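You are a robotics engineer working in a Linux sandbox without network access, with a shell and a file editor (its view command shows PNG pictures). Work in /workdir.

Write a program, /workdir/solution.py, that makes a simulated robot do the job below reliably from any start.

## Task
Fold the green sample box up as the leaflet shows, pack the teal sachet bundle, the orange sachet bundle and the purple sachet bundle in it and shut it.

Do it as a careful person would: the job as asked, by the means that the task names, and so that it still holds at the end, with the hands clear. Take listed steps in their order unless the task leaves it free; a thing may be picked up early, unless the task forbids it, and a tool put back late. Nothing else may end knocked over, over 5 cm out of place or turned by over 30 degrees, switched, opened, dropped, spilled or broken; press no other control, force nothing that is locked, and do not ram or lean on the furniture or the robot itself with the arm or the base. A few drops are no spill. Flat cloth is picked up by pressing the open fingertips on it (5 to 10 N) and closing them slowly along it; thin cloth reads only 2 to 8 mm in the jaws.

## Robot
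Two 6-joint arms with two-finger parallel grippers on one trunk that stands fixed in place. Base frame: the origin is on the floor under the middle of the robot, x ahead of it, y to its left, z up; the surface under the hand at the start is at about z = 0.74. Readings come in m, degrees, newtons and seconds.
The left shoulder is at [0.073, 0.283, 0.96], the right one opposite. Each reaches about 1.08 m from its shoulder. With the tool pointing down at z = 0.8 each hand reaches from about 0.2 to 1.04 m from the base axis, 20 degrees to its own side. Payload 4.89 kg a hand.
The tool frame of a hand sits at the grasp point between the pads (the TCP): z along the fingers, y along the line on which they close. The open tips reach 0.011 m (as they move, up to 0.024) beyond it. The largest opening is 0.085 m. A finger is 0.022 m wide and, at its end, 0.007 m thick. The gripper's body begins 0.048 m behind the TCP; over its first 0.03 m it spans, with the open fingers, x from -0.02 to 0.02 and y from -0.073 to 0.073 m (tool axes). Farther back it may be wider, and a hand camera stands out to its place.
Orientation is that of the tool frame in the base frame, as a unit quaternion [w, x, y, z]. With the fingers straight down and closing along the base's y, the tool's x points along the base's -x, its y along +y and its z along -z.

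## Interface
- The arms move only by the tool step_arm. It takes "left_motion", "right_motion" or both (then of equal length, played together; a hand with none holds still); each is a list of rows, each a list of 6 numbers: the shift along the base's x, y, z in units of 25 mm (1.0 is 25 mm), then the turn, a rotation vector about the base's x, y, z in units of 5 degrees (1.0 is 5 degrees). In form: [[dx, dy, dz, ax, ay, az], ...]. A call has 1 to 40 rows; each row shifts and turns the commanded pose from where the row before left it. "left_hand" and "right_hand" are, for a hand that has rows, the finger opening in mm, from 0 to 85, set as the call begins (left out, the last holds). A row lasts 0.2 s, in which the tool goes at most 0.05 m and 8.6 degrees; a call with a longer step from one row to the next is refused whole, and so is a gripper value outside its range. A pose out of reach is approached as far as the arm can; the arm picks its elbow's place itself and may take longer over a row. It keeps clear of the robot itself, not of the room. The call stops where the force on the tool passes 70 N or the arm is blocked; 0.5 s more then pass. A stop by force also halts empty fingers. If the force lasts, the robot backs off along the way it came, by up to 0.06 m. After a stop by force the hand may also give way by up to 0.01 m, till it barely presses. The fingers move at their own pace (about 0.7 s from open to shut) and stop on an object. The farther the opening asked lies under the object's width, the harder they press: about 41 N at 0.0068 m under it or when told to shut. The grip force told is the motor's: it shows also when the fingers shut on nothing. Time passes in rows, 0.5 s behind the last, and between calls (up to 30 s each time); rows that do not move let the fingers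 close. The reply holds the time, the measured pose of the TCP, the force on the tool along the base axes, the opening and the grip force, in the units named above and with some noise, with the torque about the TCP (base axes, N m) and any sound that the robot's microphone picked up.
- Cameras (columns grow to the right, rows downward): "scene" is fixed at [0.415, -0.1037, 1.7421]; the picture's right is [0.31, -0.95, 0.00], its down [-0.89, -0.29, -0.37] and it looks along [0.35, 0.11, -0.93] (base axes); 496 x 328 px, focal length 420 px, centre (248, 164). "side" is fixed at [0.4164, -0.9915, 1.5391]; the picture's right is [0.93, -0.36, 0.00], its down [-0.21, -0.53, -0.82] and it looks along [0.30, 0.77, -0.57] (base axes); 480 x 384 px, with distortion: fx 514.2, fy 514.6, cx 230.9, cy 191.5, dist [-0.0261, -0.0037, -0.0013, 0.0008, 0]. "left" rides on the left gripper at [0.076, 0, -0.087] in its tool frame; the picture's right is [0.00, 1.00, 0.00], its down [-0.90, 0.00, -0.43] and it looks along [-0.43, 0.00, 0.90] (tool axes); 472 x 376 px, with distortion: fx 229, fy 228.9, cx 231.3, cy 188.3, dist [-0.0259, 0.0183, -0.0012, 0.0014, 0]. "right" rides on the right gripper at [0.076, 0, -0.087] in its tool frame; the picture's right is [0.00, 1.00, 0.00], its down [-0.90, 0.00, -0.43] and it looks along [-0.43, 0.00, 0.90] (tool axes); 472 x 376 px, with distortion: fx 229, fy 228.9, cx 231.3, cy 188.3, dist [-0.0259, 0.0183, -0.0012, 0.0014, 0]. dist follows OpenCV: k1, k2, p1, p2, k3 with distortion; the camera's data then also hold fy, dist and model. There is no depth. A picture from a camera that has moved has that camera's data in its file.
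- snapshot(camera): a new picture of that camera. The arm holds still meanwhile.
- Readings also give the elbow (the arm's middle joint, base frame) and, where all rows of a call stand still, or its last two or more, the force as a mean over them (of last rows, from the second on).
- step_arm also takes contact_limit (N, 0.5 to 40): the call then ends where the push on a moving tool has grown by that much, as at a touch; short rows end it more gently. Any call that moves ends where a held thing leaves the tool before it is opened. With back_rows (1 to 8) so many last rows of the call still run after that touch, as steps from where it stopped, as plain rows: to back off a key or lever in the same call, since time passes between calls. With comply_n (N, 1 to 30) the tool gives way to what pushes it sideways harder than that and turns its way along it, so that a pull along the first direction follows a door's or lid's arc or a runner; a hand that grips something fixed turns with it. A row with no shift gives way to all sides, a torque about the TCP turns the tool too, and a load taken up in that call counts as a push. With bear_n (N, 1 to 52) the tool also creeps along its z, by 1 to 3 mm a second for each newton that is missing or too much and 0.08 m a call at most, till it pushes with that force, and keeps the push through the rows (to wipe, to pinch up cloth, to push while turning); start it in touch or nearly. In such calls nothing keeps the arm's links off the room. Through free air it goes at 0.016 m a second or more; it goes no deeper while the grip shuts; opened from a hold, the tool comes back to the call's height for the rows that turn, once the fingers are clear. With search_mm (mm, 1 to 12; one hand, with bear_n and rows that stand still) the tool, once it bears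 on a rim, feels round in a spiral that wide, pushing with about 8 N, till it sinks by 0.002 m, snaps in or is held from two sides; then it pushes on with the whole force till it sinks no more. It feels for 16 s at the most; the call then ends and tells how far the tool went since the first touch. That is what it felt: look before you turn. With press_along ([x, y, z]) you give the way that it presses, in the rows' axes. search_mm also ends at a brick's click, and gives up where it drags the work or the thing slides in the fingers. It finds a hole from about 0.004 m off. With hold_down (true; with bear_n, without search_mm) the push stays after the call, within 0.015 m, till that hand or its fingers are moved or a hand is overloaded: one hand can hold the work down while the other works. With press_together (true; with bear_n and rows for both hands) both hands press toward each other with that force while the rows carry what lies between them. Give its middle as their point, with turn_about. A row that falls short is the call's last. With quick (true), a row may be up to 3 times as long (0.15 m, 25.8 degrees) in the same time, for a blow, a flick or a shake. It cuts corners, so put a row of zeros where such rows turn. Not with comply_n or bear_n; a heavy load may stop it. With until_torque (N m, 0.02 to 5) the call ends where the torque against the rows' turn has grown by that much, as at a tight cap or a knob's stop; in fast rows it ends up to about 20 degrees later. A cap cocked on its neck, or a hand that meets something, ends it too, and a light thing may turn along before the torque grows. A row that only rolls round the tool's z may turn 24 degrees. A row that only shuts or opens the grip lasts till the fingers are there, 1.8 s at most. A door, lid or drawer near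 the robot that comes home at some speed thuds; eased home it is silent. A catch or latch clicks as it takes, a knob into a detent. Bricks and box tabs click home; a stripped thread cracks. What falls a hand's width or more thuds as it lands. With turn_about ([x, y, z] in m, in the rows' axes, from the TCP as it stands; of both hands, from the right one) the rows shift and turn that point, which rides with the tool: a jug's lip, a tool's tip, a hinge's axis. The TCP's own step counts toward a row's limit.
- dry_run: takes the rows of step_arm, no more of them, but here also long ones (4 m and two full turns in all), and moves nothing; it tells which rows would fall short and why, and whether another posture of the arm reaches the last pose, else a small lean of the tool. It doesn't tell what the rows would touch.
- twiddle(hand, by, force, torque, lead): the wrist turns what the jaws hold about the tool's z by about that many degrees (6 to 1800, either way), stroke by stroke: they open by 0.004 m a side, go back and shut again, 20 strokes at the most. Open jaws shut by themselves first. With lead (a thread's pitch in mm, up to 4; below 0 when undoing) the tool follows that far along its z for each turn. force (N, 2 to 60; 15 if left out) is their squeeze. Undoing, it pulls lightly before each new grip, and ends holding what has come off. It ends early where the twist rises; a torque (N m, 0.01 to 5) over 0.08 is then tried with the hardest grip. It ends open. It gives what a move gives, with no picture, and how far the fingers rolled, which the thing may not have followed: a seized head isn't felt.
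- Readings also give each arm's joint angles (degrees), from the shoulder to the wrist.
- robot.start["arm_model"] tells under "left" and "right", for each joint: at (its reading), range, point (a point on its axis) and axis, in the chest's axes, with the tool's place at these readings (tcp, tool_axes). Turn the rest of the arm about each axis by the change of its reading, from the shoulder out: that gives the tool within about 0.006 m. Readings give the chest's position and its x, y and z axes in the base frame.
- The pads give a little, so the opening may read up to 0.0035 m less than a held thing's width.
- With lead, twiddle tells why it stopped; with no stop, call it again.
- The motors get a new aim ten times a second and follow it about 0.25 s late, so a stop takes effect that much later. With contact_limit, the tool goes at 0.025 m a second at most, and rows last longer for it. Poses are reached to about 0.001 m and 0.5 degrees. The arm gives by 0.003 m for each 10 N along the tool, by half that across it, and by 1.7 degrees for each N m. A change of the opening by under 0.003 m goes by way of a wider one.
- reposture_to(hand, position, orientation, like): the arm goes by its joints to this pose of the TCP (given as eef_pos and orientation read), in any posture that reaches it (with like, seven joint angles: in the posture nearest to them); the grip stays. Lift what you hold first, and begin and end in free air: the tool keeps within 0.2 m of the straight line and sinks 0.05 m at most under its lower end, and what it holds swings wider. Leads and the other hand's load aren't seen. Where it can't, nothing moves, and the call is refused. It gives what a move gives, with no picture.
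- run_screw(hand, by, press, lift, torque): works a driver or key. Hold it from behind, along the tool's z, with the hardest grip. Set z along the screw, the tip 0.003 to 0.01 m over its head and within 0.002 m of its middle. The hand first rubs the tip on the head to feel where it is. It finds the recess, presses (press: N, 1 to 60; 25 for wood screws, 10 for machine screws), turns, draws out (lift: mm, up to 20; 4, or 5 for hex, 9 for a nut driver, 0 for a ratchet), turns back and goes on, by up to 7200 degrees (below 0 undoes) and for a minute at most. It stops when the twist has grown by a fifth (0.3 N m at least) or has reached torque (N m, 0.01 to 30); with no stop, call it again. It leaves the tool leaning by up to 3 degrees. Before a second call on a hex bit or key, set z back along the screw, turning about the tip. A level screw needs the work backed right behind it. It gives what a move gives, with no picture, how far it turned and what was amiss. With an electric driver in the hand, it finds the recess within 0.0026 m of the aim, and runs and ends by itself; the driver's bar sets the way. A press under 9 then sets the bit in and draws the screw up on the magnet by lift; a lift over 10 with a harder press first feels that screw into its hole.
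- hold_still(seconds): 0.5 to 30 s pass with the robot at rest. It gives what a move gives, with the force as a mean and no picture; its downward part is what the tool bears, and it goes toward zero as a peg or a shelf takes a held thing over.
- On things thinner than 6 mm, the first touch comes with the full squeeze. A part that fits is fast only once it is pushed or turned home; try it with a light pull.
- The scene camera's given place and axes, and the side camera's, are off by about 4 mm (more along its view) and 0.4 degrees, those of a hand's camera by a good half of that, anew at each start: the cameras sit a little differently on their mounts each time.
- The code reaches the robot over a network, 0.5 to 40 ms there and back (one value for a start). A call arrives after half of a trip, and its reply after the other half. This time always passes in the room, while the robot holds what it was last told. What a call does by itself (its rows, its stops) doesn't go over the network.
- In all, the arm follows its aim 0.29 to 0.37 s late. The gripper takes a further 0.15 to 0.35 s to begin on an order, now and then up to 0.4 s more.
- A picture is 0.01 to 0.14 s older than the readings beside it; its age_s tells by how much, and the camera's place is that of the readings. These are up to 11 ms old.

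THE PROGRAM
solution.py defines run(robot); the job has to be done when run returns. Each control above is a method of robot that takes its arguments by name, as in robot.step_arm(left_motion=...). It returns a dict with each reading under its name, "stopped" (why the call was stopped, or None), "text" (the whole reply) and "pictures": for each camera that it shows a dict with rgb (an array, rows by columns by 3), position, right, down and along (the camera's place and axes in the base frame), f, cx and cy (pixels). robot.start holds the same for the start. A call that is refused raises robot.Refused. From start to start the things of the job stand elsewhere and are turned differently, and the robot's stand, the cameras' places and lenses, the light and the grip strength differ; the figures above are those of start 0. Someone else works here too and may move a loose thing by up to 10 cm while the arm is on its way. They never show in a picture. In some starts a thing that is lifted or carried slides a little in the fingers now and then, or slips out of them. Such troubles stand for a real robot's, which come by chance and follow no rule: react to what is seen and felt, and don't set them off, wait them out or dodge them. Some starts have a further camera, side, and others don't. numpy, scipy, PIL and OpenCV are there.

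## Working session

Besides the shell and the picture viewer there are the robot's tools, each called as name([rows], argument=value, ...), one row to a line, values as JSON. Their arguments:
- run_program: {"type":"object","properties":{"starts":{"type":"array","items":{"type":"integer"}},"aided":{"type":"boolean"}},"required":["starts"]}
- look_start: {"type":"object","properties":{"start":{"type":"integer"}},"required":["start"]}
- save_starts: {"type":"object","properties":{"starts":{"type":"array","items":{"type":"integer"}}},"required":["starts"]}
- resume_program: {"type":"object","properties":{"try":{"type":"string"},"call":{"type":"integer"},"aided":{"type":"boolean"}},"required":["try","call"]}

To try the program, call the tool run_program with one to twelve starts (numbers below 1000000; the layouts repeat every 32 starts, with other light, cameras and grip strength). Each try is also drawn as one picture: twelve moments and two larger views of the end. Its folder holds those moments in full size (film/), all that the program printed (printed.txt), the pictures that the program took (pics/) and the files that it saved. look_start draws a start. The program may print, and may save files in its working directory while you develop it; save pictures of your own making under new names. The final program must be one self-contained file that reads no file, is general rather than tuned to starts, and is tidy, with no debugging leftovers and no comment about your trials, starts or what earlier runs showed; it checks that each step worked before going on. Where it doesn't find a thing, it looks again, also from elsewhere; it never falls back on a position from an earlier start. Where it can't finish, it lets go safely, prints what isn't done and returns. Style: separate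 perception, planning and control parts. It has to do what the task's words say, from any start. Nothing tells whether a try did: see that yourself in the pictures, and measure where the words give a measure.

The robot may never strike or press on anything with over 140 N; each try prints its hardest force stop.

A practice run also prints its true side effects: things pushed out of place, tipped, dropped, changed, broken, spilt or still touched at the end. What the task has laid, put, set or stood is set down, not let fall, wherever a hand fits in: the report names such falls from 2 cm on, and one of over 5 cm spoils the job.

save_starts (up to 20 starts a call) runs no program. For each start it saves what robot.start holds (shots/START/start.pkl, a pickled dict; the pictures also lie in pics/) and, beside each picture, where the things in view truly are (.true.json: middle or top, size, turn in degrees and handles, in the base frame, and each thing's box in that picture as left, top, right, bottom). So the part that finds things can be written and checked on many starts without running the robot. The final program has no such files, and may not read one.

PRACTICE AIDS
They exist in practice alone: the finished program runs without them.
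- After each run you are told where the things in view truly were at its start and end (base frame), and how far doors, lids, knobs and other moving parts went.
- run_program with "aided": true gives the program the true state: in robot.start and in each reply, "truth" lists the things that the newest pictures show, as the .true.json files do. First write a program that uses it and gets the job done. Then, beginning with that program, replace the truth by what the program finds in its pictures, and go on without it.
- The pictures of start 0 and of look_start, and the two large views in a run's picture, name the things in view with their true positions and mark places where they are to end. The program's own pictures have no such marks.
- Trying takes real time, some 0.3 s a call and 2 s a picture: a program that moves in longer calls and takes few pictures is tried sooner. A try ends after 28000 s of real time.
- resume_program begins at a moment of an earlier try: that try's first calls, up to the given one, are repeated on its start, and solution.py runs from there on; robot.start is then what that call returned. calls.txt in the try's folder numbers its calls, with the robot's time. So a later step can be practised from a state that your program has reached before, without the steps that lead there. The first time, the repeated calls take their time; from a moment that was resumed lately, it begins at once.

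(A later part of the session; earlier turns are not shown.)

```bash
cd /workdir; for s in 9 13 25; do echo == $s; grep -n -A9 "flap bent" runs/053_start$s/log.txt | cut -c1-260 | tail -22; done; ls runs/052_start22; cat runs/052_start22/log.txt | cut -c1-240; ls runs/053_start16 runs/053_start16/film | head -80
```

```text
== 9
== 13
95:#349 722s flap bent d[0.5 1.3 0.5] yaw0 t1 front=85 back=84 lid=-6 flap=106 rw=86 FL [2.6 3.3 1.4] FR [-3.2 -2.5  1. ] sp183
96-#358 732S LOOK [654.1 -34.8] -90.6 err[ 0.5 -0.8] 0.3 ov0.86 front=86/86? back=84/84? flap=52/54 lw=88/87 rw=88/86 cpu74
97-#363 749s wedged d[ 0.1  6.9 -0.5] yaw1 t0 front=86 back=91 lid=41 flap=113 lw=87 rw=87 FL [ 0.3 -0.6 -0.6] FR [ 0.6 -1.1  5.1] sp157
98-#365 754s flap in d[ 1.  10.9 -0.5] yaw-0 t0 front=86 back=91 lid=66 flap=107 lw=88 rw=88 FL [-0.2 -0.4 -0.3] FR [ 1.3 -1.2  1.9] sp266
99-   #366 STOP stopped in row 5 (right hand): the held thing left the tool; the commanded pose is now the
100-#367 758s released d[ 0.1  9.9 -0.5] yaw-0 t0 front=84 back=91 lid=76 flap=97 lw=88 rw=88 FL [ 0.3 -0.1 -0.3] FR [-0.9 -0.7  2.7] sp213
101-#370 764s down -1.8 d[ 0.1  9.9 -0.5] yaw-0 t0 front=84 back=91 lid=91 flap=88 lw=89 rw=89 FL [ 0.  0. -0.] FR [1.9 0.9 7.7] sp213
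102-#375 769S LOOK [668.3 -33.5] -90.6 err[ 1.5 -4.3] 0.0 ov0.89 front=84/84? back=95/91? lid=91/91? flap=88/88? lw=88/89 rw=88/89 cpu84
103-The box is folded, packed and shut.
== 25
112:#422 858s flap bent d[1.  2.7 0.5] yaw0 t0 front=87 lid=-5 flap=105 lw=86 rw=86 FL [3.1 3.1 1.2] FR [-3.  -2.6  0. ] sp138
113-#431 868S LOOK [707.5 -34.6] -91.2 err[-0.6 -0.6] 0.1 ov0.86 front=88/87? back=83/84? flap=54/57 lw=86/86 rw=92/86 cpu90
114-#436 886s wedged d[-0.8  7.4 -0.5] yaw0 t0 front=87 back=91 lid=43 flap=110 lw=87 rw=87 FL [-0.9 -0.9 -0.1] FR [ 0.9 -1.   4. ] sp113
115-#438 892s flap in d[ 0.1 11.5 -0.5] yaw0 t0 front=87 back=91 lid=68 flap=103 lw=88 rw=88 FL [-0.3  0.7  1.1] FR [ 0.8 -0.8  2.5] sp222
116-   #439 STOP stopped in row 5 (right hand): the held thing left the tool; the commanded pose is now the
117-#440 895s released d[-0.8  8.4 -0.5] yaw0 t0 front=84 back=91 lid=76 flap=97 lw=88 rw=88 FL [-0.3  0.6  0.4] FR [0.8 1.6 3. ] sp167
118-#443 902s down -1.9 d[-0.8  8.4 -0.5] yaw0 t0 front=84 back=91 lid=91 flap=88 lw=89 rw=89 FL [0.1 0.  0. ] FR [0.7 0.8 7.6] sp167
119-#448 907S LOOK [716.7 -34.6] -91.0 err[-0.6 -0.7] -0.1 ov0.90 front=88/84? back=91/91? lid=81/91? flap=96/88? lw=86/89 rw=93/89 cpu96
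120-The box is folded, packed and shut.
calls.txt
film
film.png
log.txt
pics
printed.txt
solution.py
state_332.pkl
state_346.pkl
state_365.pkl
#332 647S LOOK [703.4 -29.5] -89.9 err[-0.9  1.2] 0.2 ov0.85 front=94/0? back=82/0? flap=55/57 lw=84/85 rw=82/79 cpu5
#335 657s touch d[-0.5  1.6 -0.5] yaw-0 t0 front=91 back=83 flap=57 rw=79 FL [-0.1 -0.2  0.3] FR [ 0.3 -0.4  2.4] sp180
#335 657s b true in box [71.5  2.5 14. ] yaw-0 t0 
#336 658s dragged d[-0.5  1.6 -0.5] yaw-0 t0 front=91 back=83 flap=57 rw=79 FL [-0.8  0.1  0.2] FR [ 1.4 -0.6  4.1] sp286
#336 658s b true in box [60.5  3.5 14. ] yaw-0 t0 
#336 658s b true in box [ 4.5  3.6 14. ] yaw1 t0 
#340 664s touch d[-0.5  1.6 -0.5] yaw-0 t0 front=91 back=83 flap=57 lw=85 FL [-0.1 -0.2  0.1] FR [-0.1 -0.1 -0.1] sp212
#340 664s b true in box [-65.5   6.7  14. ] yaw-4 t0 
#341 665s dragged d[-0.5  1.6 -0.5] yaw-0 t0 front=91 back=83 flap=57 lw=85 FL [-0.4 -0.2  1. ] FR [-1.4 -0.4  2.7] sp220
#341 665s b true in box [-57.5   7.6  14. ] yaw-4 t0 
#341 665s b true in box [ 4.5  3.6 14. ] yaw1 t0 
#346 669S LOOK [703.4 -29.5] -89.9 err[-0.9  1.2] 0.1 ov0.85 front=94/91? back=82/83? flap=56/57 lw=85/85 rw=82/79 cpu6
#349 676s stop d[-1.5  2.6 -0.5] yaw-0 t0 front=91 back=83 flap=57 FL [-0.1  0.   0.2] FR [ 0.3 -0.4 -0.8] sp112
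#350 679s t12 d[-0.5  2.6  0.5] yaw-0 t0 front=91 back=91 lid=7 flap=70 rw=79 FL [ 0.1 -0.2  1. ] FR [0.8 0.6 0.5] sp113
#351 681s t29 d[-0.5  2.6 -0.5] yaw-0 t0 front=91 back=91 lid=21 flap=82 lw=85 rw=79 FL [-1.3  0.5  0. ] FR [0.1 0.8 2.6] sp145
#352 683s wedged d[-0.5  2.6 -0.5] yaw-0 t0 front=91 back=91 lid=30 flap=116 lw=85 rw=82 FL [-0.1 -0.6 -0.6] FR [-0.  -0.5  8.7] sp156
#353 684s t42 d[-0.5  2.6 -0.5] yaw-0 t0 front=91 back=91 lid=39 flap=119 lw=87 rw=87 FL [ 1.4 -0.1  0.2] FR [ 0.5 -1.1  4.3] sp196
#354 687s left off d[-0.5  2.6 -0.5] yaw-0 t0 front=91 back=91 lid=39 flap=118 lw=87 rw=87 FL [ 0.4 -0.1 -0.3] FR [ 0.2 -2.3  5. ] sp292
#355 689s t58 d[-0.5  3.6 -0.5] yaw-0 t0 front=91 back=91 lid=56 flap=117 lw=88 rw=88 FL [-0.4  0.2 -0.2] FR [ 1.2 -0.8  2.7] sp223
#356 691s flap in d[-0.5  4.6 -0.5] yaw-0 t0 front=91 back=91 lid=65 flap=116 lw=88 rw=88 FL [ 1.3  0.4 -0.3] FR [-0.3 -0.2  2.5] sp291
   #357 STOP stopped in row 7 (right hand): the held thing left the tool; the commanded pose is now the
#358 694s released d[-0.5  3.6 -0.5] yaw1 t0 front=89 back=91 lid=75 flap=101 lw=88 rw=88 FL [-0.1 -0.6 -1. ] FR [ 1.8 -0.7  4.1] sp168
#360 700s down d[-0.5  3.6 -0.5] yaw1 t0 front=89 back=91 lid=91 flap=89 lw=89 rw=89 FL [ 0.1  0.  -0. ] FR [0.1 0.4 3. ] sp168
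#361 702s lifted d[-0.5  3.6 -0.5] yaw1 t0 front=89 back=91 lid=91 flap=89 lw=89 rw=89 FL [-0.3 -0.2  0.3] FR [ 0.2 -0.1  0.6] sp166
#365 705S LOOK [705.9 -29.8] -89.5 err[-1.1  1.1] 0.0 ov0.89 front=91/89? back=90/91? lid=83/91 flap=92/89 lw=85/89 rw=82/89 cpu11
runs/053_start16:
calls.txt
film
film.png
log.txt
pics
printed.txt
solution.py
state_016.pkl
state_031.pkl
state_044.pkl
state_059.pkl
state_082.pkl
state_101.pkl
state_122.pkl
state_143.pkl
state_178.pkl
state_210.pkl
state_228.pkl
state_246.pkl
state_272.pkl
state_291.pkl
state_306.pkl
state_321.pkl
state_339.pkl
state_358.pkl
state_372.pkl
state_386.pkl

runs/053_start16/film:
00_0s.png
01_52s.png
02_98s.png
03_165s.png
04_252s.png
05_343s.png
06_476s.png
07_524s.png
08_584s.png
09_643s.png
10_730s.png
11_784s.png
```

```bash
cd /workdir; grep -n -A32 "^def shut_lid" runs/052_start22/solution.py; grep -n -A8 "^def over_ridge\|^def astride_ridge" runs/052_start22/solution.py; tail -60 runs/052_start22/solution.py | grep -A60 "^def run" | tail -50; cat runs/053_start16/calls.txt | sed -n 338,352p | cut -c1-300
```

```text
1296:def shut_lid(bench):
1297-    """Folds lid and flap to a wedge between the fingers, leads the flap in behind the front wall and presses the lid home.
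1298-
1299-    Till the lid leans far enough to be pressed from above, the other hand keeps the box from sliding off the table.
1300-    """
1301-    angles = bench.box.angles
1302-    first = min(angles["lid"] + 1.55 * (angles["back"] - 90), 12)
1303-    stop = panel_push("front", (10, -HALF_DEPTH - 38), angles, facing(0, 0, -62), 85)
1304-    bench.hands.travel({"left": [bench.box.pose @ stop.shifted(y=-45, z=70)], "right": [bench.box.pose @ over_ridge(first, -8, -55)]},
1305-                       grips={"left": 85, "right": RIDGE_GRIP})
1306-    bench.confirm()
1307-    bench.go("left", stop.shifted(y=-20), stop, speed=12)
1308-    bench.mark("stop")
1309-    bench.go("right", over_ridge(first, -8, -20), over_ridge(12, -5, -10), speed=6)
1310-    bench.mark("t12")
1311-    bench.go("right", over_ridge(29, 0, 2), speed=6)
1312-    bench.mark("t29")
1313-    bench.go("right", astride_ridge(34, -5), speed=6)
1314-    bench.mark("wedged")
1315-    bench.go("right", astride_ridge(42, -13), speed=6)
1316-    bench.mark("t42")
1317-    bench.go("left", stop.shifted(y=-50), stop.shifted(x=-230, y=-90, z=40))
1318-    bench.mark("left off")
1319-    bench.go("right", *[astride_ridge(tilt, 29 - tilt) for tilt in steps(42, 58, 2)])
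1320-    bench.mark("t58")
1321-    bench.go("right", *[astride_ridge(tilt, 29 - tilt) for tilt in steps(58, 68, 2)])
1322-    bench.mark("flap in")
1323-    bench.go("right", *[astride_ridge(68 + 9 * part, -39 + 45 * part) for part in steps(0, 1, 0.12)])
1324-    bench.mark("released")
1325-    bench.go("right", *[astride_ridge(tilt, 6) for tilt in steps(77, 93, 2)])
1326-    bench.hands.wait(CREASING - 1)
1327-    bench.mark("down")
1328-    bench.go("right", bench.here("right").shifted(z=35), speed=6)
702:def over_ridge(tilt, lean, depth):
703-    """The tool that has the crease between lid and flap so deep between its fingers."""
704-    return tips(*lid_frame(tilt)((10, RIDGE, CARD / 2)), facing(90, 0, lean), RIDGE_GRIP).along(depth)
705-
706-
707:def astride_ridge(tilt, lean):
708-    """The tool with its rear fingertip on the lid. The more it leans forward, the farther the other one bends the flap."""
709-    R = facing(90, 0, lean)
710-    return tips(*(lid_frame(tilt)((10, RIDGE - 32, 0)) + RIDGE_GRIP / 2 * R[:, 1]), R, RIDGE_GRIP)
711-
712-
713-def front_pinch(hand, angle, x, height=24.0, lean=0.0):
714-    """The tool pose that has the front wall between its pads."""
715-    upright = tips(x, -HALF_DEPTH, height, facing(90 * SIDE[hand], lean * SIDE[hand]))
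def run(robot):
    global QUIET; QUIET=True; _run(Spy(robot))
def run(robot):
    j=restore(robot,'/workdir/runs/048_start22/state_332.pkl',328); j.look(); bench=j
    R=facing(0,0,-24)
    for col,x,f in (('orange',66,4),('teal',-62,2)):
        s=np.sign(x)
        bench.go('right',tips(x,4,95,R),grip=0)
        bench.go('right',tips(x,4,33,R),speed=20)
        bench.hands.hold_down('right',f,rows=4)
        j.mark(f'touch'); j.mark('b',col)
        bench.go('right',bench.here('right').shifted(x=-12*s),speed=3,bear_n=f,press_along=[0,0,-1])
        j.mark('dragged'); j.mark('b',col); j.mark('b','purple')
        bench.go('right',bench.here('right').shifted(z=65))
    j.look()
    tried(j,shut_lid); j.look({"lid": 90, "flap": 90})
338 674.1 s snapshot
339 674.2 s snapshot
340 681.1 s step_arm
341 683.1 s step_arm
342 683.1 s snapshot
343 685.6 s step_arm
344 692.0 s step_arm
345 694.3 s step_arm
346 698.8 s step_arm
347 700.4 s step_arm
348 702.2 s step_arm
349 703.1 s step_arm
350 705.1 s step_arm
351 708.7 s step_arm
352 710.5 s step_arm
```

```bash
cd /workdir; ls runs/053_start9; tail -30 runs/053_start9/log.txt | cut -c1-250; cat runs/053_start9/printed.txt | tail
```

```text
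calls.txt
film
film.png
log.txt
pics
printed.txt
solution.py
state_016.pkl
state_031.pkl
state_046.pkl
state_059.pkl
state_074.pkl
state_097.pkl
state_116.pkl
state_137.pkl
state_158.pkl
state_191.pkl
state_223.pkl
state_234.pkl
state_256.pkl
state_275.pkl
state_301.pkl
state_320.pkl
state_335.pkl
state_350.pkl
state_368.pkl
state_385.pkl
#293 591s set down -0.2 true in box [-2.7 -0.1 14. ] yaw1 t0 
#297 595s inspect teal 0.87 true in box [-74.2  -3.6  14. ] yaw-0 t0 err[6.  1.2 0. ] 0
#297 595s inspect orange 0.84 true in box [67.9  5.4 14. ] yaw4 t0 err[-1.4 -0.3  0. ] 0
#297 595s inspect purple 0.88 true in box [-3.7 -0.1 14. ] yaw1 t0 err[-0.8  0.8  0. ] -1
#301 598S LOOK [653.1 -28.3] -85.6 err[ 0.6 -1.9] 0.1 ov0.90 front=88/88? back=88/88? cpu56
#309 611s inspect teal 0.86 true in box [-56.8  -4.8  14. ] yaw-0 t0 err[5.8 0.6 0. ] 0
#309 611s inspect orange 0.84 true in box [69.3  5.6 14. ] yaw4 t0 err[-2.7 -1.   0. ] 0
#309 611s inspect purple 0.88 true in box [-2.3  0.  14. ] yaw1 t0 err[-2.   0.1  0. ] -1
#316 622s inspect teal 0.86 true in box [-56.8  -4.8  14. ] yaw-0 t0 err[5.8 1.6 0. ] 0
#316 622s inspect orange 0.86 true in box [58.3  5.4 14. ] yaw4 t0 err[-2.7  0.   0. ] 0
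#316 622s inspect purple 0.88 true in box [-2.3  0.  14. ] yaw1 t0 err[-2.   0.1  0. ] -1
#320 625S LOOK [653.2 -28. ] -85.6 err[ 0.8 -1.9] 0.1 ov0.91 front=88/88? back=88/88? cpu58
#325 634s pinched 3.2 d[1.  0.7 0.5] yaw1 t0 front=88 back=88 FL [ 0.1 -0.2  0.2] FR [-0.3 -0.2  0. ] sp222
#328 646s left wing d[2.1 1.7 0.5] yaw-0 t0 front=88 lid=-3 lw=146 FL [-1.1 -0.7  0.2] FR [0.9 0.7 0.3] sp272
#335 655S LOOK [655.6 -28.3] -85.5 err[ 0.6 -1.3] -0.0 ov0.92 front=88/88? back=84/85? lw=85/84 cpu60
#340 663s pinched 3.1 d[-0.2  1.5  0.5] yaw0 t0 front=88 back=85 lw=84 FL [ 0.2 -0.   0. ] FR [-0.  -0.   0.1] sp223
#343 675s right wing d[-0.1  2.5  0.5] yaw0 t0 front=88 lid=-3 rw=148 FL [-1.7  0.9  0.1] FR [ 1.3 -0.8 -0.1] sp239
#350 684S LOOK [659.  -27.9] -85.3 err[ 1.  -1.8] -0.2 ov0.92 front=88/88? back=86/86? lw=84/84 rw=88/86 cpu62
#355 693s pinched 2.9 d[ 1.  -1.1  0.5] yaw0 t0 front=88 back=86 lw=84 FL [ 0.2 -0.2  0. ] FR [0.  0.1 0. ] sp130
#357 698s flap pinched 2.6 d[ 1.1 -0.1 -0.5] yaw0 t0 front=88 back=86 lw=84 rw=86 FL [-0.1  0.1 -0. ] FR [-0.1 -0.1 -0.1] sp135
   #358 STOP stopped in row 19 (right hand): the arm was blocked (forearm on something outside); the co
fold_flap: stopped in row 19 (right hand): the arm was blocked (forearm on something outside); the commanded pose is now the measured one
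#368 716S LOOK [645.7 -54.4] -93.6 err[ 0.8 -1.7] -0.1 ov0.87 front=87/87? back=88/84? flap=56/58 lw=82/84 rw=89/86 cpu64
#373 733s wedged d[-0.6  4.3 -0.5] yaw-0 t0 front=87 back=91 lid=42 flap=117 lw=87 rw=87 FL [0.7 0.6 0.3] FR [ 0.7 -0.3  4.7] sp157
#375 739s flap in d[ 0.3  5.3 -0.5] yaw-0 t0 front=87 back=91 lid=67 flap=115 lw=88 rw=88 FL [-0.1  0.4  0.8] FR [0.3 0.3 2.6] sp282
   #376 STOP stopped in row 6 (right hand): the held thing left the tool; the commanded pose is now the
#377 742s released d[ 1.4  3.4 -0.5] yaw1 t0 front=84 back=91 lid=75 flap=98 lw=88 rw=88 FL [-0.1 -1.1 -0.7] FR [1.5 1.  4.3] sp230
#380 749s down -1.7 d[ 1.4  3.4 -0.5] yaw-0 t0 front=84 back=91 lid=91 flap=88 lw=89 rw=89 FL [ 0.1 -0.1 -0.1] FR [1.6 0.9 7.7] sp230
#385 754S LOOK [653.5 -54.6] -93.5 err[ 1.7 -4.1] 0.0 ov0.90 front=84/84? back=94/91? lid=94/91? flap=90/88? lw=82/89 rw=89/89 cpu72
The box is folded, packed and shut.
   edge 578.0 {'teal': (array([743., 293.]), array([ 1., -1.])), 'orange': (array([1001.,  345.]), array([-1., -2.])), 'purple': (array([ 851., -275.]), array([-1.,  0.]))}
pack: the teal bundle slipped out of the fingers
fold_flap: stopped in row 19 (right hand): the arm was blocked (forearm on something outside); the commanded pose is now the measured one
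The box is folded, packed and shut.
```

```bash
cd /workdir; grep -n "" runs/053_start12/log.txt | sed -n '1,200p' | cut -c1-230 | tail -52
```

```text
40:#183 438s nudged d[-1.7  0.2 -0.5] yaw-0 t0 front=73 back=93 lid=12 lfe=86 lbe=85 rfe=86 rbe=84 FL [-0.2  1.9  0.3] FR [ 1.7 -3.2 35.5] sp101
41:#189 447S LOOK [747.6 -29.6] -90.7 err[-1.9 -1.3] -0.1 ov0.93 front=75/73? back=94/92? lfe=87/86 lbe=83/85 rfe=88/86 rbe=83/84 cpu71
42:#195 460s pinched 2.6 d[-2.6  0.3  0.5] yaw-0 t0 front=74 back=92 lfe=86 lbe=85 rfe=86 FL [ 0.2 -0.2 -0. ] FR [ 0.1 -0.   0.2] sp101
43:#198 464s under d[-1.6 -0.7 60.5] yaw-0 t4 front=62 back=91 lfe=86 lbe=85 rfe=86 rbe=84 FL [-1.2  1.2 -1.1] FR [ 0.4 -0.6  0.3] sp233
44:#200 469s raised d[-1.6  1.3 -0.5] yaw-0 t0 front=88 back=88 lfe=86 lbe=85 rfe=88 rbe=88 ro=75 rt=7 ri=6 FL [-1.1 -0.7  4.3] FR [0.3 0.6 0. ] sp168
45:#202 477s top bent d[-2.6  1.3 -0.5] yaw-0 t0 front=88 back=88 lfe=86 lbe=85 rfe=90 rbe=90 ro=90 rt=98 ri=7 FL [-3.6  0.1  4.4] FR [ 1.  -0.2  4.1] sp254
46:#206 489s straddle d[-1.6  1.3 -0.5] yaw-0 t0 front=88 back=87 lfe=86 lbe=85 rfe=90 rbe=90 ro=90 rt=98 ri=7 FL [-1.3 -0.   4.8] FR [ 0.9 -0.3  0.7] sp197
47:#209 494s squeezed 9.0 d[-0.6  0.3 -0.5] yaw-0 t0 front=88 back=87 lfe=86 lbe=85 rfe=90 rbe=90 ro=90 rt=70 ri=110 FL [2.2 0.  4.8] FR [-3.7  0.6  1.7] sp177
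48:#211 497s opened d[-0.6  0.3 -0.5] yaw-0 t0 front=88 back=87 lfe=86 lbe=85 rfe=89 rbe=89 ro=90 rt=79 ri=100 FL [1.1 0.6 3.9] FR [-0.4 -0.   0.5] sp173
49:   #213 TEXT heard: click
50:#214 502s seated d[-0.6  0.3  0.5] yaw-0 t0 front=88 back=87 lfe=86 lbe=85 rfe=89 rbe=89 ro=90 rt=94 ri=85 FL [ 0.5  0.8 -0.2] FR [-0.2 -3.  12.8] sp173
51:#221 509S LOOK [750.6 -31.1] -91.1 err[-1.7 -2.7] 0.1 ov0.93 front=89/88? back=88/87? lfe=87/86 lbe=84/85 rfe=86/89 rbe=84/89 ro=88/90 rt=94/94 ri=85/85 cpu73
52:#227 523s pinched 3.1 d[-2.1  1.3  0.5] yaw0 t0 front=89 back=87 FL [0.  0.1 0. ] FR [-0.2  0.1  0.2] sp142
53:#230 528s under d[-7.1 -0.8 77.5] yaw0 t12 front=88 back=87 FL [-0.2 -0.3  0.8] FR [ 0.2  0.6 -1. ] sp205
54:#232 534s raised d[-5.1  0.3 -0.5] yaw0 t0 front=89 lfe=88 lbe=88 lo=80 lt=6 li=5 FL [-1.  -0.2  0.7] FR [0.4 1.2 6.9] sp198
55:#234 542s top bent d[-4.1  1.3 -0.5] yaw-1 t0 front=89 lfe=90 lbe=90 lo=90 lt=93 li=8 FL [-0.7  0.7  3.1] FR [ 4.2 -0.1  7.3] sp227
56:#238 554s straddle d[-4.1  1.3 -0.5] yaw-1 t0 front=89 lfe=90 lbe=90 lo=90 lt=96 li=6 FL [-8.  -0.5  4.4] FR [ 4.4 -0.3  6.4] sp167
57:   #239 STOP stopped in row 1 (left hand): the held thing left the tool; the commanded pose is now the 
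58:#242 559s squeezed 21.5 d[-3.1  0.3 -0.5] yaw0 t0 front=89 lfe=89 lbe=89 lo=89 lt=93 li=69 FL [-0.1  1.   7. ] FR [ 4.6 -1.4  0.6] sp145
59:#244 562s squeezed 20.7 d[-3.1  0.3 -0.5] yaw0 t0 front=89 lfe=89 lbe=89 lo=89 lt=89 li=75 FL [-2.2  2.2  5.1] FR [ 3.6 -1.6  1.7] sp145
60:#246 565s squeezed 20.0 d[-3.1  0.3 -0.5] yaw0 t0 front=89 lfe=89 lbe=89 lo=89 lt=86 li=79 FL [-3.  -0.9  5.4] FR [ 5.  -1.4  1.8] sp145
61:#248 568s opened d[-4.1  1.3  1.5] yaw0 t1 front=89 lfe=87 lbe=86 lo=60 lt=59 li=44 FL [-0.3  0.4 -0.7] FR [0.3 0.6 2.2] sp142
62:#252 576s seated d[-4.1  0.3  0.5] yaw0 t0 front=89 lfe=90 lbe=94 lo=54 lt=54 li=66 FL [-0.9 -7.7 27.6] FR [-0.5  1.7 -1.8] sp142
63:#259 583S LOOK [754.8 -28.5] -91.3 err[-1.1 -3.9] 0.3 ov0.94 front=88/89? back=89/87? lfe=87/86? lbe=83/85? lo=53/52? lt=91/56 li=84/42 cpu76
64:   !!!! OFF ['left inner', 'left top']
65:#263 592s pinched 3.0 d[-1.6  2.1  0.5] yaw0 t0 front=89 back=87 lfe=86 lbe=85 li=42 FL [ 0.  -0.1 -0.1] FR [-0.2  0.1  0.2] sp134
66:#270 598S LOOK [743.  -35.4] -90.0 err[-2. -4.] -0.0 ov0.94 front=87/88? back=89/87? lfe=86/86 lbe=83/85? lo=51/52? lt=89/56 li=83/42 cpu77
67:   !!!! OFF ['left inner', 'left top']
68:#276 611s pinched 3.1 d[-1.4 -1.   0.5] yaw-0 t1 front=88 back=87 lfe=86 lt=56 FL [-0.  -0.2  0. ] FR [ 0.1 -0.1 -0. ] sp141
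69:#279 617s raised d[-0.4  1.   0.5] yaw-0 t0 front=88 lfe=88 lbe=88 lo=79 lt=56 li=42 FL [-0.8  1.4 -1.1] FR [-0.6 -0.7  6.1] sp207
70:#281 625s top bent d[ 0.6  2.  -0.5] yaw-0 t0 front=88 lfe=87 lbe=87 lo=66 lt=61 li=57 FL [ 0.3 -0.7  8.7] FR [-0.2  0.3  5.3] sp237
71:#285 638s straddle d[ 0.6  2.  -0.5] yaw-1 t0 front=88 lfe=89 lbe=89 lo=84 lt=80 li=32 FL [-0.8 -0.8  5.1] FR [1.1 0.4 5.5] sp175
72:#288 642s squeezed 39.0 d[-2.4  1.  -0.5] yaw-0 t0 front=88 lfe=89 lbe=89 lo=89 lt=98 li=62 FL [8.2 0.8 7.3] FR [-5.1  0.6  5.2] sp152
73:#290 645s squeezed 36.6 d[-2.4  1.  -0.5] yaw-0 t0 front=88 lfe=89 lbe=89 lo=89 lt=98 li=62 FL [12.  -0.   7.2] FR [-6.1  1.   5. ] sp152
74:#292 648s squeezed 37.1 d[-3.4  1.  -0.5] yaw-0 t0 front=88 lfe=89 lbe=89 lo=89 lt=98 li=62 FL [12.1  0.4  7.3] FR [-7.2  0.2  4.3] sp152
75:   #294 STOP stopped in row 2 (left hand): the held thing left the tool; the commanded pose is now the 
76:#295 657s opened d[-1.4  1.   0.5] yaw-0 t0 front=88 lfe=86 lbe=85 lo=55 lt=61 li=46 FL [ 0.2 -0.1 -0.3] FR [ 0.4 -0.1 -0.2] sp148
77:#299 665s seated d[-1.4  1.   0.5] yaw-0 t0 front=88 lfe=88 lbe=90 lo=53 lt=59 li=61 FL [-0.6 -6.7 27.6] FR [-0.7  1.7  0.1] sp148
78:#306 671S LOOK [747.9 -35.6] -90.0 err[-1.2 -3.9] 0.0 ov0.94 front=87/88? back=88/87? lfe=86/86 lbe=83/85? lo=53/52? lt=90/56 li=84/42 cpu81
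79:   !!!! OFF ['left inner', 'left top']
80:#312 686s pinched 2.7 d[-0.6  1.1  0.5] yaw0 t1 front=88 back=87 lfe=86 lt=56 FL [0.1 0.3 0.2] FR [0.1 0.  0.1] sp140
81:#315 692s raised d[0.4 0.1 0.5] yaw0 t1 front=88 lfe=88 lbe=88 lo=79 lt=56 li=42 FL [-0.8  0.4 -0.4] FR [1.2 0.2 0.8] sp202
82:#317 700s top bent d[-0.6  0.1  0.5] yaw0 t0 front=89 lfe=87 lbe=89 lo=67 lt=61 li=57 FL [ 0.2 -1.4  7.9] FR [-0.5  0.6 -0.1] sp232
83:#321 713s straddle d[-0.6  0.1  0.5] yaw0 t0 front=89 lfe=89 lbe=89 lo=89 lt=77 li=34 FL [-1.   1.5  4.1] FR [ 0.3 -0.6  0.2] sp171
84:#324 718s squeezed 40.3 d[-2.6 -0.9  0.5] yaw0 t0 front=89 lfe=89 lbe=89 lo=89 lt=98 li=62 FL [ 6.5 -2.5  6.2] FR [-6.   1.1 -0.8] sp147
85:#326 721s squeezed 37.5 d[-2.6 -0.9  0.5] yaw1 t0 front=89 lfe=89 lbe=89 lo=89 lt=98 li=62 FL [7.8 1.2 8. ] FR [-6.3 -0.1  0.4] sp147
86:#328 724s squeezed 35.9 d[-3.6 -0.9  0.5] yaw1 t0 front=89 lfe=89 lbe=89 lo=89 lt=98 li=62 FL [ 9.7 -0.8  5.8] FR [-8.4  1.5 -0.3] sp147
87:#330 732s opened d[-0.6  0.1  0.5] yaw0 t0 front=89 lfe=86 lbe=85 lo=55 lt=59 li=44 FL [-0.1  0.5  0.9] FR [ 0.1  0.1 -0.7] sp144
88:#334 739s seated d[-0.6  0.1  0.5] yaw0 t0 front=89 lfe=88 lbe=90 lo=53 lt=57 li=63 FL [-0.9 -6.7 27.8] FR [-1.1  2.1  0. ] sp144
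89:#341 746S LOOK [750.9 -36.1] -90.0 err[-1.4 -2.9] 0.0 ov0.94 front=88/89? back=88/87? lfe=86/86 lbe=83/85 lo=53/52 lt=91/56 li=84/42 cpu84
90:   !!!! OFF ['left inner', 'left top']
91:Not done: folding the box, packing the bundles, shutting the box (these creases do not stay folded: left outer, left top, left inner)
```

```bash
cd /workdir; head -8 runs/053_start6/log.txt | cut -c1-250; echo; head -40 runs/053_start25/log.txt | cut -c1-220
```

```text
#16 11S SURVEY [825.7 -23.1] 123.1 err[-0.4  1. ] -0.1 ov0.94  cpu25
   edge 626.0 {'teal': (array([907., 222.]), array([-3.,  3.])), 'orange': (array([915., 366.]), array([1., 6.])), 'purple': (array([ 818., -370.]), array([ 3., -2.]))}
slide: the box is no longer where it was
#26 55S LOOK [825.8 -23.1] 123.1 err[-0.3  1.1] -0.1 ov0.94  cpu34
slide: the box is no longer where it was
#36 77S LOOK [825.8 -23.1] 123.1 err[-0.4  1.2] -0.1 ov0.94  cpu40
slide: the box is no longer where it was
#46 101S LOOK [825.8 -23.2] 123.1 err[-0.3  1.1] -0.1 ov0.94  cpu49

#16 12S SURVEY [ 829.9 -106. ] 51.0 err[ 0.1 -0.2] -0.0 ov0.96  cpu26
   edge 626.0 {'teal': (array([891., 214.]), array([-3.,  2.])), 'orange': (array([1043.,  196.]), array([3., 2.])), 'purple': (array([ 798., -337.]), array([-4., -2.]))}
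#18 43s inspect purple 0.89 true in box [-195.6 -122.3   11. ] yaw60 t0 err[-4. -2.  0.] -1
#21 48s gripped 52.1 true in box [-196.3 -122.9   11. ] yaw60 t0 
#23 52s set down 1.0 true in box [-227.9 -152.3   11. ] yaw59 t0 
#27 56s inspect purple 0.89 true in box [-227.9 -152.3   11. ] yaw59 t0 err[-5. -1.  0.] -1
#31 59S LOOK [ 830.1 -106.3] 51.0 err[0.1 0.2] 0.0 ov0.96  cpu34
#33 68s inspect orange 0.77 true in box [365.5  25.7  11. ] yaw45 t0 err[-3.  0.  0.] 0
#36 74s gripped 51.8 true in box [366.2  26.3  11. ] yaw45 t0 
#38 78s set down 0.1 true in box [375.6  54.5  11. ] yaw45 t0 
#42 82s inspect orange 0.77 true in box [375.6  54.5  11. ] yaw45 t0 err[-2.  0.  0.] 0
#46 86S LOOK [ 830.  -106.1] 51.0 err[ 0.1 -0. ] 0.0 ov0.96  cpu41
#53 106s caged d[ 0.1  0.1 -0.5] yaw-0 t0  FL [0.7 0.3 2.2] FR [-0.7 -1.6  2.4] sp56
#55 117s slid d[-2.1  1.   0.5] yaw1 t0  FL [-0.6  2.1  3.1] FR [ 0.4  0.5 -0.3] sp18
#62 125S LOOK [ 746.7 -104.3] 4.4 err[0.4 0.3] -0.0 ov0.94  cpu48
#69 139s caged d[0.4 0.3 0.5] yaw-0 t0  FL [-18.7  12.    0.7] FR [ 1.6 -0.6  2.2] sp8
slide: the blank does not slide freely
#77 152S LOOK [ 741.2 -103.7] 2.5 err[0.3 0.1] -0.0 ov0.94  cpu51
#84 166s caged d[ 0.7 -0.3  0.5] yaw0 t0  FL [-20.1  12.6   4.2] FR [-0.  -0.9  1.6] sp17
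slide: the blank does not slide freely
#92 178S LOOK [ 736.6 -103.5] 0.9 err[0.2 0.2] 0.0 ov0.94  cpu54
#99 193s caged d[0.4 0.5 0.5] yaw0 t0  FL [-23.3  14.3   5.1] FR [-0.1 -1.2  1.1] sp17
slide: the blank does not slide freely
#107 206S LOOK [ 732.4 -103.7] -0.4 err[0.2 0. ] -0.0 ov0.94  cpu56
#114 219s caged d[ 0.6 -0.3  0.5] yaw0 t0  FL [-1.1  1.2  1.6] FR [ 0.6 -1.7  3. ] sp17
#117 239s slid d[ 0.8 -1.9  0.5] yaw1 t0  FL [-1.6 -2.1  2.7] FR [1.9 1.2 3. ] sp18
#123 244S LOOK [690.4 -39.2] -86.3 err[-0.1  0.4] 0.1 ov0.95  cpu58
#132 272s front bent d[ 0.9  2.5 -0.5] yaw0 t0 front=138 lfe=-6 rfe=-6 FL [-2.  -3.6 34. ] FR [-0.7 -6.5  2.5] sp10
#138 282S LOOK [692.5 -39.3] -85.9 err[0.6 0.5] 0.1 ov0.95 front=80/79 cpu59
#143 292s pinched 2.6 d[0.8 1.4 0.5] yaw-0 t0 front=80 FL [0.1 0.2 0.1] FR [0.1 0.2 0. ] sp34
#144 294s lifted d[-0.3 -0.5 80.5] yaw-0 t1 front=51 FL [-0.2 -0.3 -1.3] FR [-0.3 -0.5  1. ] sp242
#146 299s set down d[-1.3 -0.4 14.5] yaw1 t15 front=76 FL [-0.8  0.8  1.2] FR [ 1.2 -0.5 -0.8] sp35
#152 310s held d[-3.3 -0.3 -0.5] yaw2 t0 front=76 back=12 lid=8 FL [-3.1 -1.8 25.1] FR [ 0.6  0.1 -1.4] sp214
#154 321s back up d[-3.3 -0.3 -0.5] yaw2 t0 front=76 back=97 lid=9 FL [-3.7 -1.7 34.7] FR [0.4 0.8 0.6] sp39
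#161 330S LOOK [691.9 -35.2] -84.1 err[0.5 0. ] -0.0 ov0.94 front=77/76? back=52/51? cpu60
#165 338s pinched 2.7 d[ 0.7 -1.  -0.5] yaw0 t0 front=76 back=51 FL [-0.1  0.1  0.2] FR [-0.   0.3  0.2] sp47
#172 344S LOOK [703.1 -34.1] -89.6 err[ 0.6 -0.1] 0.1 ov0.95 front=78/77? back=51/50? cpu61
#180 365s b inward d[-0.1 -5.1 -0.5] yaw-1 t0 front=77 back=143 lbe=-11 rbe=-11 FL [ 0.2 -6.2 34.5] FR [ 2.   7.2 19.2] sp66
#183 373s b bent [-0.4  0.7 -3.3] d[-0.1 -5.1 -0.5] yaw-1 t0 front=64 back=161 lid=-5 lbe=-72 rbe=-72 FL [-0.9 -5.7 33.1] FR [ 0.8 -1.  21.2] sp153
   #186 STOP stopped in row 3 (left hand): the held thing left the tool; the commanded pose is now the 
```

```bash
cd /workdir; grep -h "under\|top bent\|straddle\|squeezed" runs/053_start*/log.txt runs/047_start*/log.txt | cut -c1-190 | grep -v "lt=61\|lt=7[0-9] li=3\|lt=80 li=32\|li=62" | awk '{$1="";$2="";print}' | sed 's/front=[0-9]* //; s/back=[0-9]* //; s/[lr][fb]e=[0-9]* //g' | head -120
```

```text
  under d[-2.8 -0.7 63.5] yaw1 t3 FL [ 0.3 0.5 -0.7] FR [0.4 0.3 0.3] sp276
  top bent d[-3.9 1.3 -0.5] yaw1 t0 ro=90 rt=95 ri=7 FL [-4.1 -0.2 6.8] FR [1.3 0.5 4.3] sp314
  straddle d[-1.9 1.3 -0.5] yaw-0 t0 ro=90 rt=97 ri=7 FL [-0.5 0.2 5.2] FR [-0. 0.7 0.8] sp254
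  squeezed 9.4 d[-0.9 1.3 -0.5] yaw-0 t0 ro=90 rt=70 ri=110 FL [1.2 0.8 4.9] FR [-3.8 -0.5 6.9] sp232
  under d[-1.2 -1.1 73.5] yaw-0 t13 FL [-0.6 0.5 0.1] FR [0.3 0.2 0.3] sp253
  top bent d[ 0.8 1. -0.5] yaw-1 t0 lo=90 lt=99 li=7 FL [-0.9 0.5 3.9] FR [4.4 0.1 7.1] sp276
  straddle d[-1.2 -0.1 -0.5] yaw-0 t0 lo=90 lt=96 li=6 FL [-0.6 1.1 2. ] FR [1.9 0.7 7.4] sp214
  squeezed 9.9 d[-0.2 1. 0.5] yaw-1 t0 lo=90 lt=72 li=108 FL [-1.3 -0.5 5.4] FR [-0.1 0.4 0.9] sp191
  under d[-1.6 -0.7 60.5] yaw-0 t4 FL [-1.2 1.2 -1.1] FR [ 0.4 -0.6 0.3] sp233
  top bent d[-2.6 1.3 -0.5] yaw-0 t0 ro=90 rt=98 ri=7 FL [-3.6 0.1 4.4] FR [ 1. -0.2 4.1] sp254
  straddle d[-1.6 1.3 -0.5] yaw-0 t0 ro=90 rt=98 ri=7 FL [-1.3 -0. 4.8] FR [ 0.9 -0.3 0.7] sp197
  squeezed 9.0 d[-0.6 0.3 -0.5] yaw-0 t0 ro=90 rt=70 ri=110 FL [2.2 0. 4.8] FR [-3.7 0.6 1.7] sp177
  under d[-7.1 -0.8 77.5] yaw0 t12 FL [-0.2 -0.3 0.8] FR [ 0.2 0.6 -1. ] sp205
  top bent d[-4.1 1.3 -0.5] yaw-1 t0 lo=90 lt=93 li=8 FL [-0.7 0.7 3.1] FR [ 4.2 -0.1 7.3] sp227
  straddle d[-4.1 1.3 -0.5] yaw-1 t0 lo=90 lt=96 li=6 FL [-8. -0.5 4.4] FR [ 4.4 -0.3 6.4] sp167
  squeezed 21.5 d[-3.1 0.3 -0.5] yaw0 t0 lo=89 lt=93 li=69 FL [-0.1 1. 7. ] FR [ 4.6 -1.4 0.6] sp145
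  squeezed 20.7 d[-3.1 0.3 -0.5] yaw0 t0 lo=89 lt=89 li=75 FL [-2.2 2.2 5.1] FR [ 3.6 -1.6 1.7] sp145
  squeezed 20.0 d[-3.1 0.3 -0.5] yaw0 t0 lo=89 lt=86 li=79 FL [-3. -0.9 5.4] FR [ 5. -1.4 1.8] sp145
  under d[ 2.9 -0.8 64.5] yaw-0 t0 FL [ 0.3 0.1 -1.1] FR [0.6 0.5 1. ] sp318
  top bent d[-0.1 2.2 -0.5] yaw1 t0 ro=90 rt=96 ri=7 FL [-3.2 -0. 5. ] FR [0.6 0.7 3.6] sp356
  straddle d[-0.1 1.2 -0.5] yaw1 t0 ro=90 rt=96 ri=7 FL [-0.8 0.2 3.7] FR [2.6 0.5 2.5] sp294
  squeezed 9.1 d[-0.1 1.2 0.5] yaw-0 t0 ro=90 rt=70 ri=110 FL [-0.1 -1.2 0.1] FR [-1.5 -0.7 5.1] sp272
  under d[ 0.7 0. 73.5] yaw0 t12 FL [-0.1 -0. 0. ] FR [ 0.9 0.2 -1.2] sp296
  top bent d[ 0.7 1. -0.5] yaw-1 t0 lo=90 lt=99 li=8 FL [-0.4 -0.8 3.4] FR [3.4 0.6 4.7] sp326
  straddle d[-0.3 1. -0.5] yaw-1 t0 lo=90 lt=98 li=6 FL [-1.2 0.1 2.1] FR [ 0.1 -0.4 4.3] sp261
  squeezed 9.0 d[-0.3 0. 0.5] yaw0 t0 lo=90 lt=71 li=109 FL [ 1.6 -1.9 5.1] FR [ 0.4 0.1 -0.1] sp235
  under d[ 1.5 0.4 64.5] yaw-0 t1 FL [ 0.5 -0. -0.5] FR [-0.8 0. 0.9] sp309
  top bent d[-0.5 0.5 -0.5] yaw1 t0 ro=90 rt=95 ri=8 FL [-3.8 0.4 7.7] FR [0.8 0.1 3.6] sp342
  straddle d[ 1.5 0.4 -0.5] yaw1 t0 ro=90 rt=97 ri=7 FL [-1.2 -0.3 8.1] FR [ 0.3 -0.5 1.3] sp285
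  squeezed 20.6 d[ 2.5 0.4 -0.5] yaw-0 t0 ro=89 rt=89 ri=75 FL [ 5.2 1.1 -2.5] FR [-6.6 -0.7 4.7] sp265
  squeezed 9.4 d[ 0.5 -0.6 0.5] yaw-0 t0 ro=90 rt=71 ri=109 FL [-0.8 -0.8 -0.4] FR [2.8 1.1 4.9] sp265
  under d[-0.3 -0. 72.5] yaw0 t11 FL [ 0.3 -0.6 0.1] FR [ 0.2 -0.5 -0.2] sp294
  top bent d[ 0.8 1.9 -0.5] yaw-1 t0 lo=90 lt=96 li=7 FL [-0.6 1. 3.2] FR [3.2 0. 6.7] sp334
  straddle d[-0.2 2. -0.5] yaw-1 t0 lo=90 lt=96 li=6 FL [0.1 0.9 1. ] FR [0.4 0.5 5.5] sp265
  squeezed 9.4 d[-1.2 2. -0.5] yaw-1 t0 lo=90 lt=72 li=108 FL [-0.3 -1.7 4.2] FR [-1. 1.6 5.2] sp236
  under d[-2.7 0.2 61.5] yaw0 t3 FL [0.4 0.4 0.1] FR [ 1.1 -0.2 -1.2] sp269
  top bent d[-2.7 1.2 -0.5] yaw0 t0 ro=90 rt=96 ri=7 FL [-3.2 0.1 3. ] FR [0.5 0.2 3.9] sp305
  straddle d[-0.7 1.2 -0.5] yaw0 t0 ro=90 rt=98 ri=7 FL [-0.3 -0.7 3.2] FR [0.1 0.2 1.1] sp245
  squeezed 9.0 d[-0.7 1.2 -0.5] yaw0 t0 ro=90 rt=70 ri=110 FL [ 1.6 -0.2 4.2] FR [-4.4 -0.4 3.1] sp224
  under d[-0.5 -1.3 73.5] yaw0 t12 FL [ 0.1 0.2 -0.1] FR [-0.3 -0.2 0. ] sp249
  top bent d[ 0.5 0.8 -0.5] yaw-1 t0 lo=90 lt=97 li=8 FL [-1. -0.1 3.4] FR [3.6 0.3 3.7] sp273
  straddle d[-1.5 0.7 -0.5] yaw0 t0 lo=90 lt=95 li=6 FL [-2.7 2.2 1.5] FR [1.1 0.2 3.5] sp211
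  squeezed 19.2 d[-2.5 -0.3 -0.5] yaw0 t0 lo=89 lt=84 li=82 FL [4.5 0.4 2.4] FR [-3.3 -0.5 -0.6] sp188
  squeezed 13.9 d[-1.5 0.7 -0.5] yaw0 t0 lo=89 lt=72 li=102 FL [-0.6 -0. 3.4] FR [-1.7 -0.6 -0.5] sp188
  squeezed 9.2 d[-0.5 0.7 0.5] yaw-1 t0 lo=90 lt=72 li=108 FL [-2.1 -1.2 4.3] FR [ 1.2 1.1 -0.5] sp188
  under d[ 1.7 -1.8 64.5] yaw-0 t1 FL [ 0.2 0.6 -0.4] FR [ 0.4 -0.3 0. ] sp322
  top bent d[-0.3 2.2 -0.5] yaw1 t0 ro=90 rt=99 ri=8 FL [-4.1 0. 6.8] FR [ 1. -0.4 4.9] sp349
  straddle d[ 0.7 1.2 -0.5] yaw-0 t0 ro=90 rt=98 ri=6 FL [-1.6 -0.3 5.9] FR [-1.1 -0.8 2.4] sp289
  squeezed 19.7 d[ 2.7 1.2 -0.5] yaw-0 t0 ro=89 rt=86 ri=80 FL [ 3.4 -1.2 -0.5] FR [-2.5 1.1 6.4] sp267
  squeezed 13.7 d[1.7 1.2 0.5] yaw-0 t0 ro=90 rt=70 ri=104 FL [ 1.5 -0.4 -0.6] FR [ 2.1 -0.2 4. ] sp267
  squeezed 9.6 d[0.7 1.2 0.5] yaw-0 t0 ro=90 rt=82 ri=98 FL [-3.8 -2. 0.1] FR [3.8 0.8 0.9] sp267
  under d[-2.4 -2.2 75.5] yaw-0 t12 FL [-0.3 0. -0.7] FR [0. 0. 0.] sp290
  top bent d[ 0.7 1.8 -0.5] yaw-0 t0 lo=90 lt=99 li=7 FL [-0.5 -0.2 3.9] FR [1.1 0.7 2.6] sp328
  straddle d[ 0.7 1.8 -0.5] yaw-0 t0 lo=90 lt=97 li=6 FL [-0.1 -0.7 0.8] FR [0. 0.9 2.7] sp263
  squeezed 9.3 d[ 0.7 1.8 -0.5] yaw-0 t0 lo=90 lt=70 li=110 FL [ 1.6 -1.4 3.2] FR [ 0.4 -0.2 3.3] sp237
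  under d[ 1.6 1.3 62.5] yaw1 t1 FL [ 0.3 -1. -0.4] FR [-0.3 -1.4 0.2] sp299
  top bent d[ 0.5 -0.7 -0.5] yaw1 t0 ro=90 rt=97 ri=7 FL [-3.3 0.1 3.5] FR [1. 0.3 3.3] sp332
  straddle d[ 1.5 -0.7 -0.5] yaw1 t0 ro=90 rt=96 ri=6 FL [-4.6 -0.3 1.8] FR [ 3. -0.2 1.8] sp277
  squeezed 9.3 d[ 0.5 -0.7 0.5] yaw-0 t0 ro=90 rt=70 ri=111 FL [-2.4 0.3 1.3] FR [-0.1 1.5 6.6] sp259
  under d[ 1.7 -3. 78.5] yaw-0 t12 FL [ 0.3 -0.2 0.9] FR [ 0.3 0.4 -0.2] sp294
  top bent d[1.1 2.1 0.5] yaw-0 t0 lo=90 lt=97 li=7 FL [-1. 0.1 3.5] FR [ 2. 0.5 -0.4] sp341
  straddle d[1. 1.1 0.5] yaw1 t0 lo=90 lt=98 li=6 FL [0.4 0.9 1.2] FR [ 0.9 0. -0.8] sp271
  squeezed 8.9 d[-0. 1.2 0.5] yaw1 t0 lo=90 lt=70 li=110 FL [3.2 1.1 5.3] FR [-2.7 0. -2.2] sp241
  under d[ 2.3 -1.1 63.5] yaw-0 t2 FL [-0.4 0.2 -0.8] FR [-0.5 -0.9 1.5] sp290
  top bent d[1.3 0.8 0.5] yaw-0 t0 ro=90 rt=99 ri=7 FL [-1.7 0.2 4.6] FR [0.6 0. 3.5] sp301
  straddle d[ 0.3 -0.2 -0.5] yaw-0 t0 ro=90 rt=98 ri=6 FL [-1.9 -0.1 4.7] FR [ 1. -0.4 1.4] sp241
  squeezed 9.5 d[ 0.3 0.8 -0.5] yaw-0 t0 ro=90 rt=70 ri=110 FL [-1.4 -0.4 5.1] FR [ 3.7 -1. 4.8] sp218
  under d[ 0.7 -2.2 75.5] yaw-0 t13 FL [-0.2 -0.4 -0.2] FR [ 0.5 -0.3 -0.9] sp239
  top bent d[1.6 0.8 0.5] yaw-0 t0 lo=90 lt=92 li=7 FL [-0.8 -0.4 3.4] FR [0.5 0.1 4.4] sp285
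  straddle d[ 1.6 -0.2 -0.5] yaw-0 t0 lo=90 lt=98 li=8 FL [-0.4 0.1 1.6] FR [ 0.5 -0.9 3.3] sp224
  squeezed 9.2 d[ 1.6 -0.2 0.5] yaw-0 t0 lo=90 lt=69 li=111 FL [5.6 1.3 7.1] FR [-2.4 0.5 2.8] sp201
  under d[-1.9 0.6 61.5] yaw1 t2 FL [ 0.3 -0.4 -0.4] FR [ 0.1 -0.1 0.3] sp277
  top bent d[-2.8 1.7 -0.5] yaw1 t0 ro=90 rt=98 ri=7 FL [-3.9 0.1 6.5] FR [0.7 0.9 3.7] sp300
  straddle d[-1.8 1.6 -0.5] yaw-0 t0 ro=90 rt=98 ri=7 FL [-0.6 -0.9 6.4] FR [0.4 0.7 0.7] sp243
  squeezed 9.0 d[-0.9 0.6 -0.5] yaw-0 t0 ro=90 rt=71 ri=110 FL [1.5 0.1 6.7] FR [-2.2 -0.9 4.8] sp224
  under d[ 0.1 -2.2 75.5] yaw-0 t12 FL [-0.1 0.5 -0.5] FR [-0.6 -0.5 0.5] sp253
  top bent d[ 0.2 -0.2 -0.5] yaw-0 t0 lo=90 lt=98 li=7 FL [-0.9 -0. 3.3] FR [2.6 0.3 1.5] sp291
  straddle d[-0.8 -0.2 0.5] yaw-0 t0 lo=90 lt=97 li=6 FL [-0.7 -0.3 2. ] FR [-0.2 -0.1 1.9] sp226
  squeezed 19.6 d[-2.8 -0.1 0.5] yaw-0 t0 lo=89 lt=87 li=78 FL [ 4.7 -2.1 4.4] FR [-4.6 0.7 -0.5] sp201
  squeezed 9.1 d[-0.8 -0.2 0.5] yaw-0 t0 lo=90 lt=71 li=109 FL [-2.2 -0.5 4. ] FR [1.7 0.4 0.6] sp201
  under d[ 2.2 0. 65.5] yaw-0 t3 FL [-1. 0.9 -0.4] FR [ 0.1 -0. -0.5] sp302
  top bent d[ 0.2 1. -0.5] yaw1 t0 ro=90 rt=99 ri=8 FL [-2.9 0. 5.5] FR [-0.1 0.1 3.7] sp339
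  straddle d[ 1.2 0. -0.5] yaw-0 t0 ro=90 rt=98 ri=6 FL [-1.4 -0.2 4.3] FR [ 2.6 -0.3 2.9] sp281
  squeezed 9.2 d[0.2 0. 0.5] yaw-0 t0 ro=90 rt=71 ri=109 FL [-0.4 0.7 0.2] FR [ 0.1 -0.4 6.2] sp260
  under d[ 0.7 -3.8 75.5] yaw-0 t14 FL [ 0.2 -0.2 -0.2] FR [ 0.6 0.1 -0.2] sp279
  top bent d[1.8 1.2 0.5] yaw-0 t0 lo=90 lt=95 li=7 FL [-0.6 -0.3 3.6] FR [0.7 0.2 3.2] sp326
  straddle d[1.8 0.2 0.5] yaw-0 t0 lo=90 lt=98 li=7 FL [-0.4 -0.1 1.2] FR [-0.5 0. 2.3] sp260
  squeezed 9.3 d[ 0.8 1.2 -0.5] yaw-0 t0 lo=90 lt=69 li=111 FL [ 3. -2.3 4.2] FR [-1.5 1. 2.7] sp233
  under d[ 0.1 -0.2 62.5] yaw0 t1 FL [-0.2 -1.2 -0.1] FR [-0.2 -0.4 -0.1] sp323
  top bent d[ 0.1 -0.2 -0.5] yaw0 t0 ro=90 rt=95 ri=7 FL [-3.1 -0.5 9.2] FR [ 0.7 -0.4 3.4] sp356
  straddle d[ 1.1 -0.2 -0.5] yaw0 t0 ro=90 rt=96 ri=6 FL [-1.6 0.3 8.6] FR [ 1.8 -0.2 0.9] sp295
  squeezed 9.4 d[ 1.1 -0.2 0.5] yaw-1 t0 ro=90 rt=71 ri=109 FL [-2.2 0.6 -0.2] FR [ 3.2 -0.4 6.1] sp272
  under d[ 0.1 -3.2 75.5] yaw-0 t12 FL [ 1.3 -0.3 -0.4] FR [-0.3 -0.7 -0.3] sp298
  top bent d[2.9 1.9 0.5] yaw-0 t0 lo=90 lt=98 li=6 FL [-0.7 -0. 4.4] FR [1.2 0.4 2.8] sp320
  straddle d[2. 0.9 0.5] yaw-0 t0 lo=90 lt=97 li=7 FL [-0.8 0.3 1.5] FR [-1.7 1.3 4. ] sp256
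  squeezed 9.3 d[1. 0.8 0.5] yaw1 t0 lo=90 lt=70 li=110 FL [7.8 1.1 5. ] FR [-4.4 -0.2 1.8] sp231
  under d[ 1. 0.3 64.5] yaw-0 t0 FL [-0.4 -0.8 -0.3] FR [-0. -0.4 -0.2] sp314
  top bent d[ 3. 0.2 -0.5] yaw-0 t0 ro=90 rt=98 ri=7 FL [-3.4 0. 7.1] FR [ 0.5 -0.1 3. ] sp347
  straddle d[ 3. 0.2 -0.5] yaw-0 t0 ro=90 rt=96 ri=6 FL [-1.7 -1. 5.9] FR [ 4.2 -0.5 3.4] sp291
  squeezed 9.2 d[-0.1 -0.7 0.5] yaw-0 t0 ro=90 rt=70 ri=110 FL [-7.3 -1.8 0.7] FR [6.4 0.9 8.4] sp273
  under d[ 0.9 -0.4 75.5] yaw-1 t13 FL [-0.6 0.1 0.1] FR [-0.3 0.4 -0.2] sp301
  top bent d[-0.1 -0.4 0.5] yaw0 t0 lo=90 lt=96 li=7 FL [-0.3 -0. 3. ] FR [ 0.6 -0.3 3.1] sp338
  straddle d[-0.1 -0.4 -0.5] yaw0 t0 lo=90 lt=97 li=6 FL [0.9 1.3 1.2] FR [ 2. -0.6 2.1] sp269
  squeezed 9.4 d[ 0.9 -0.4 0.5] yaw0 t0 lo=90 lt=69 li=111 FL [-1.3 0.4 5.2] FR [2.9 0.2 2.4] sp240
```

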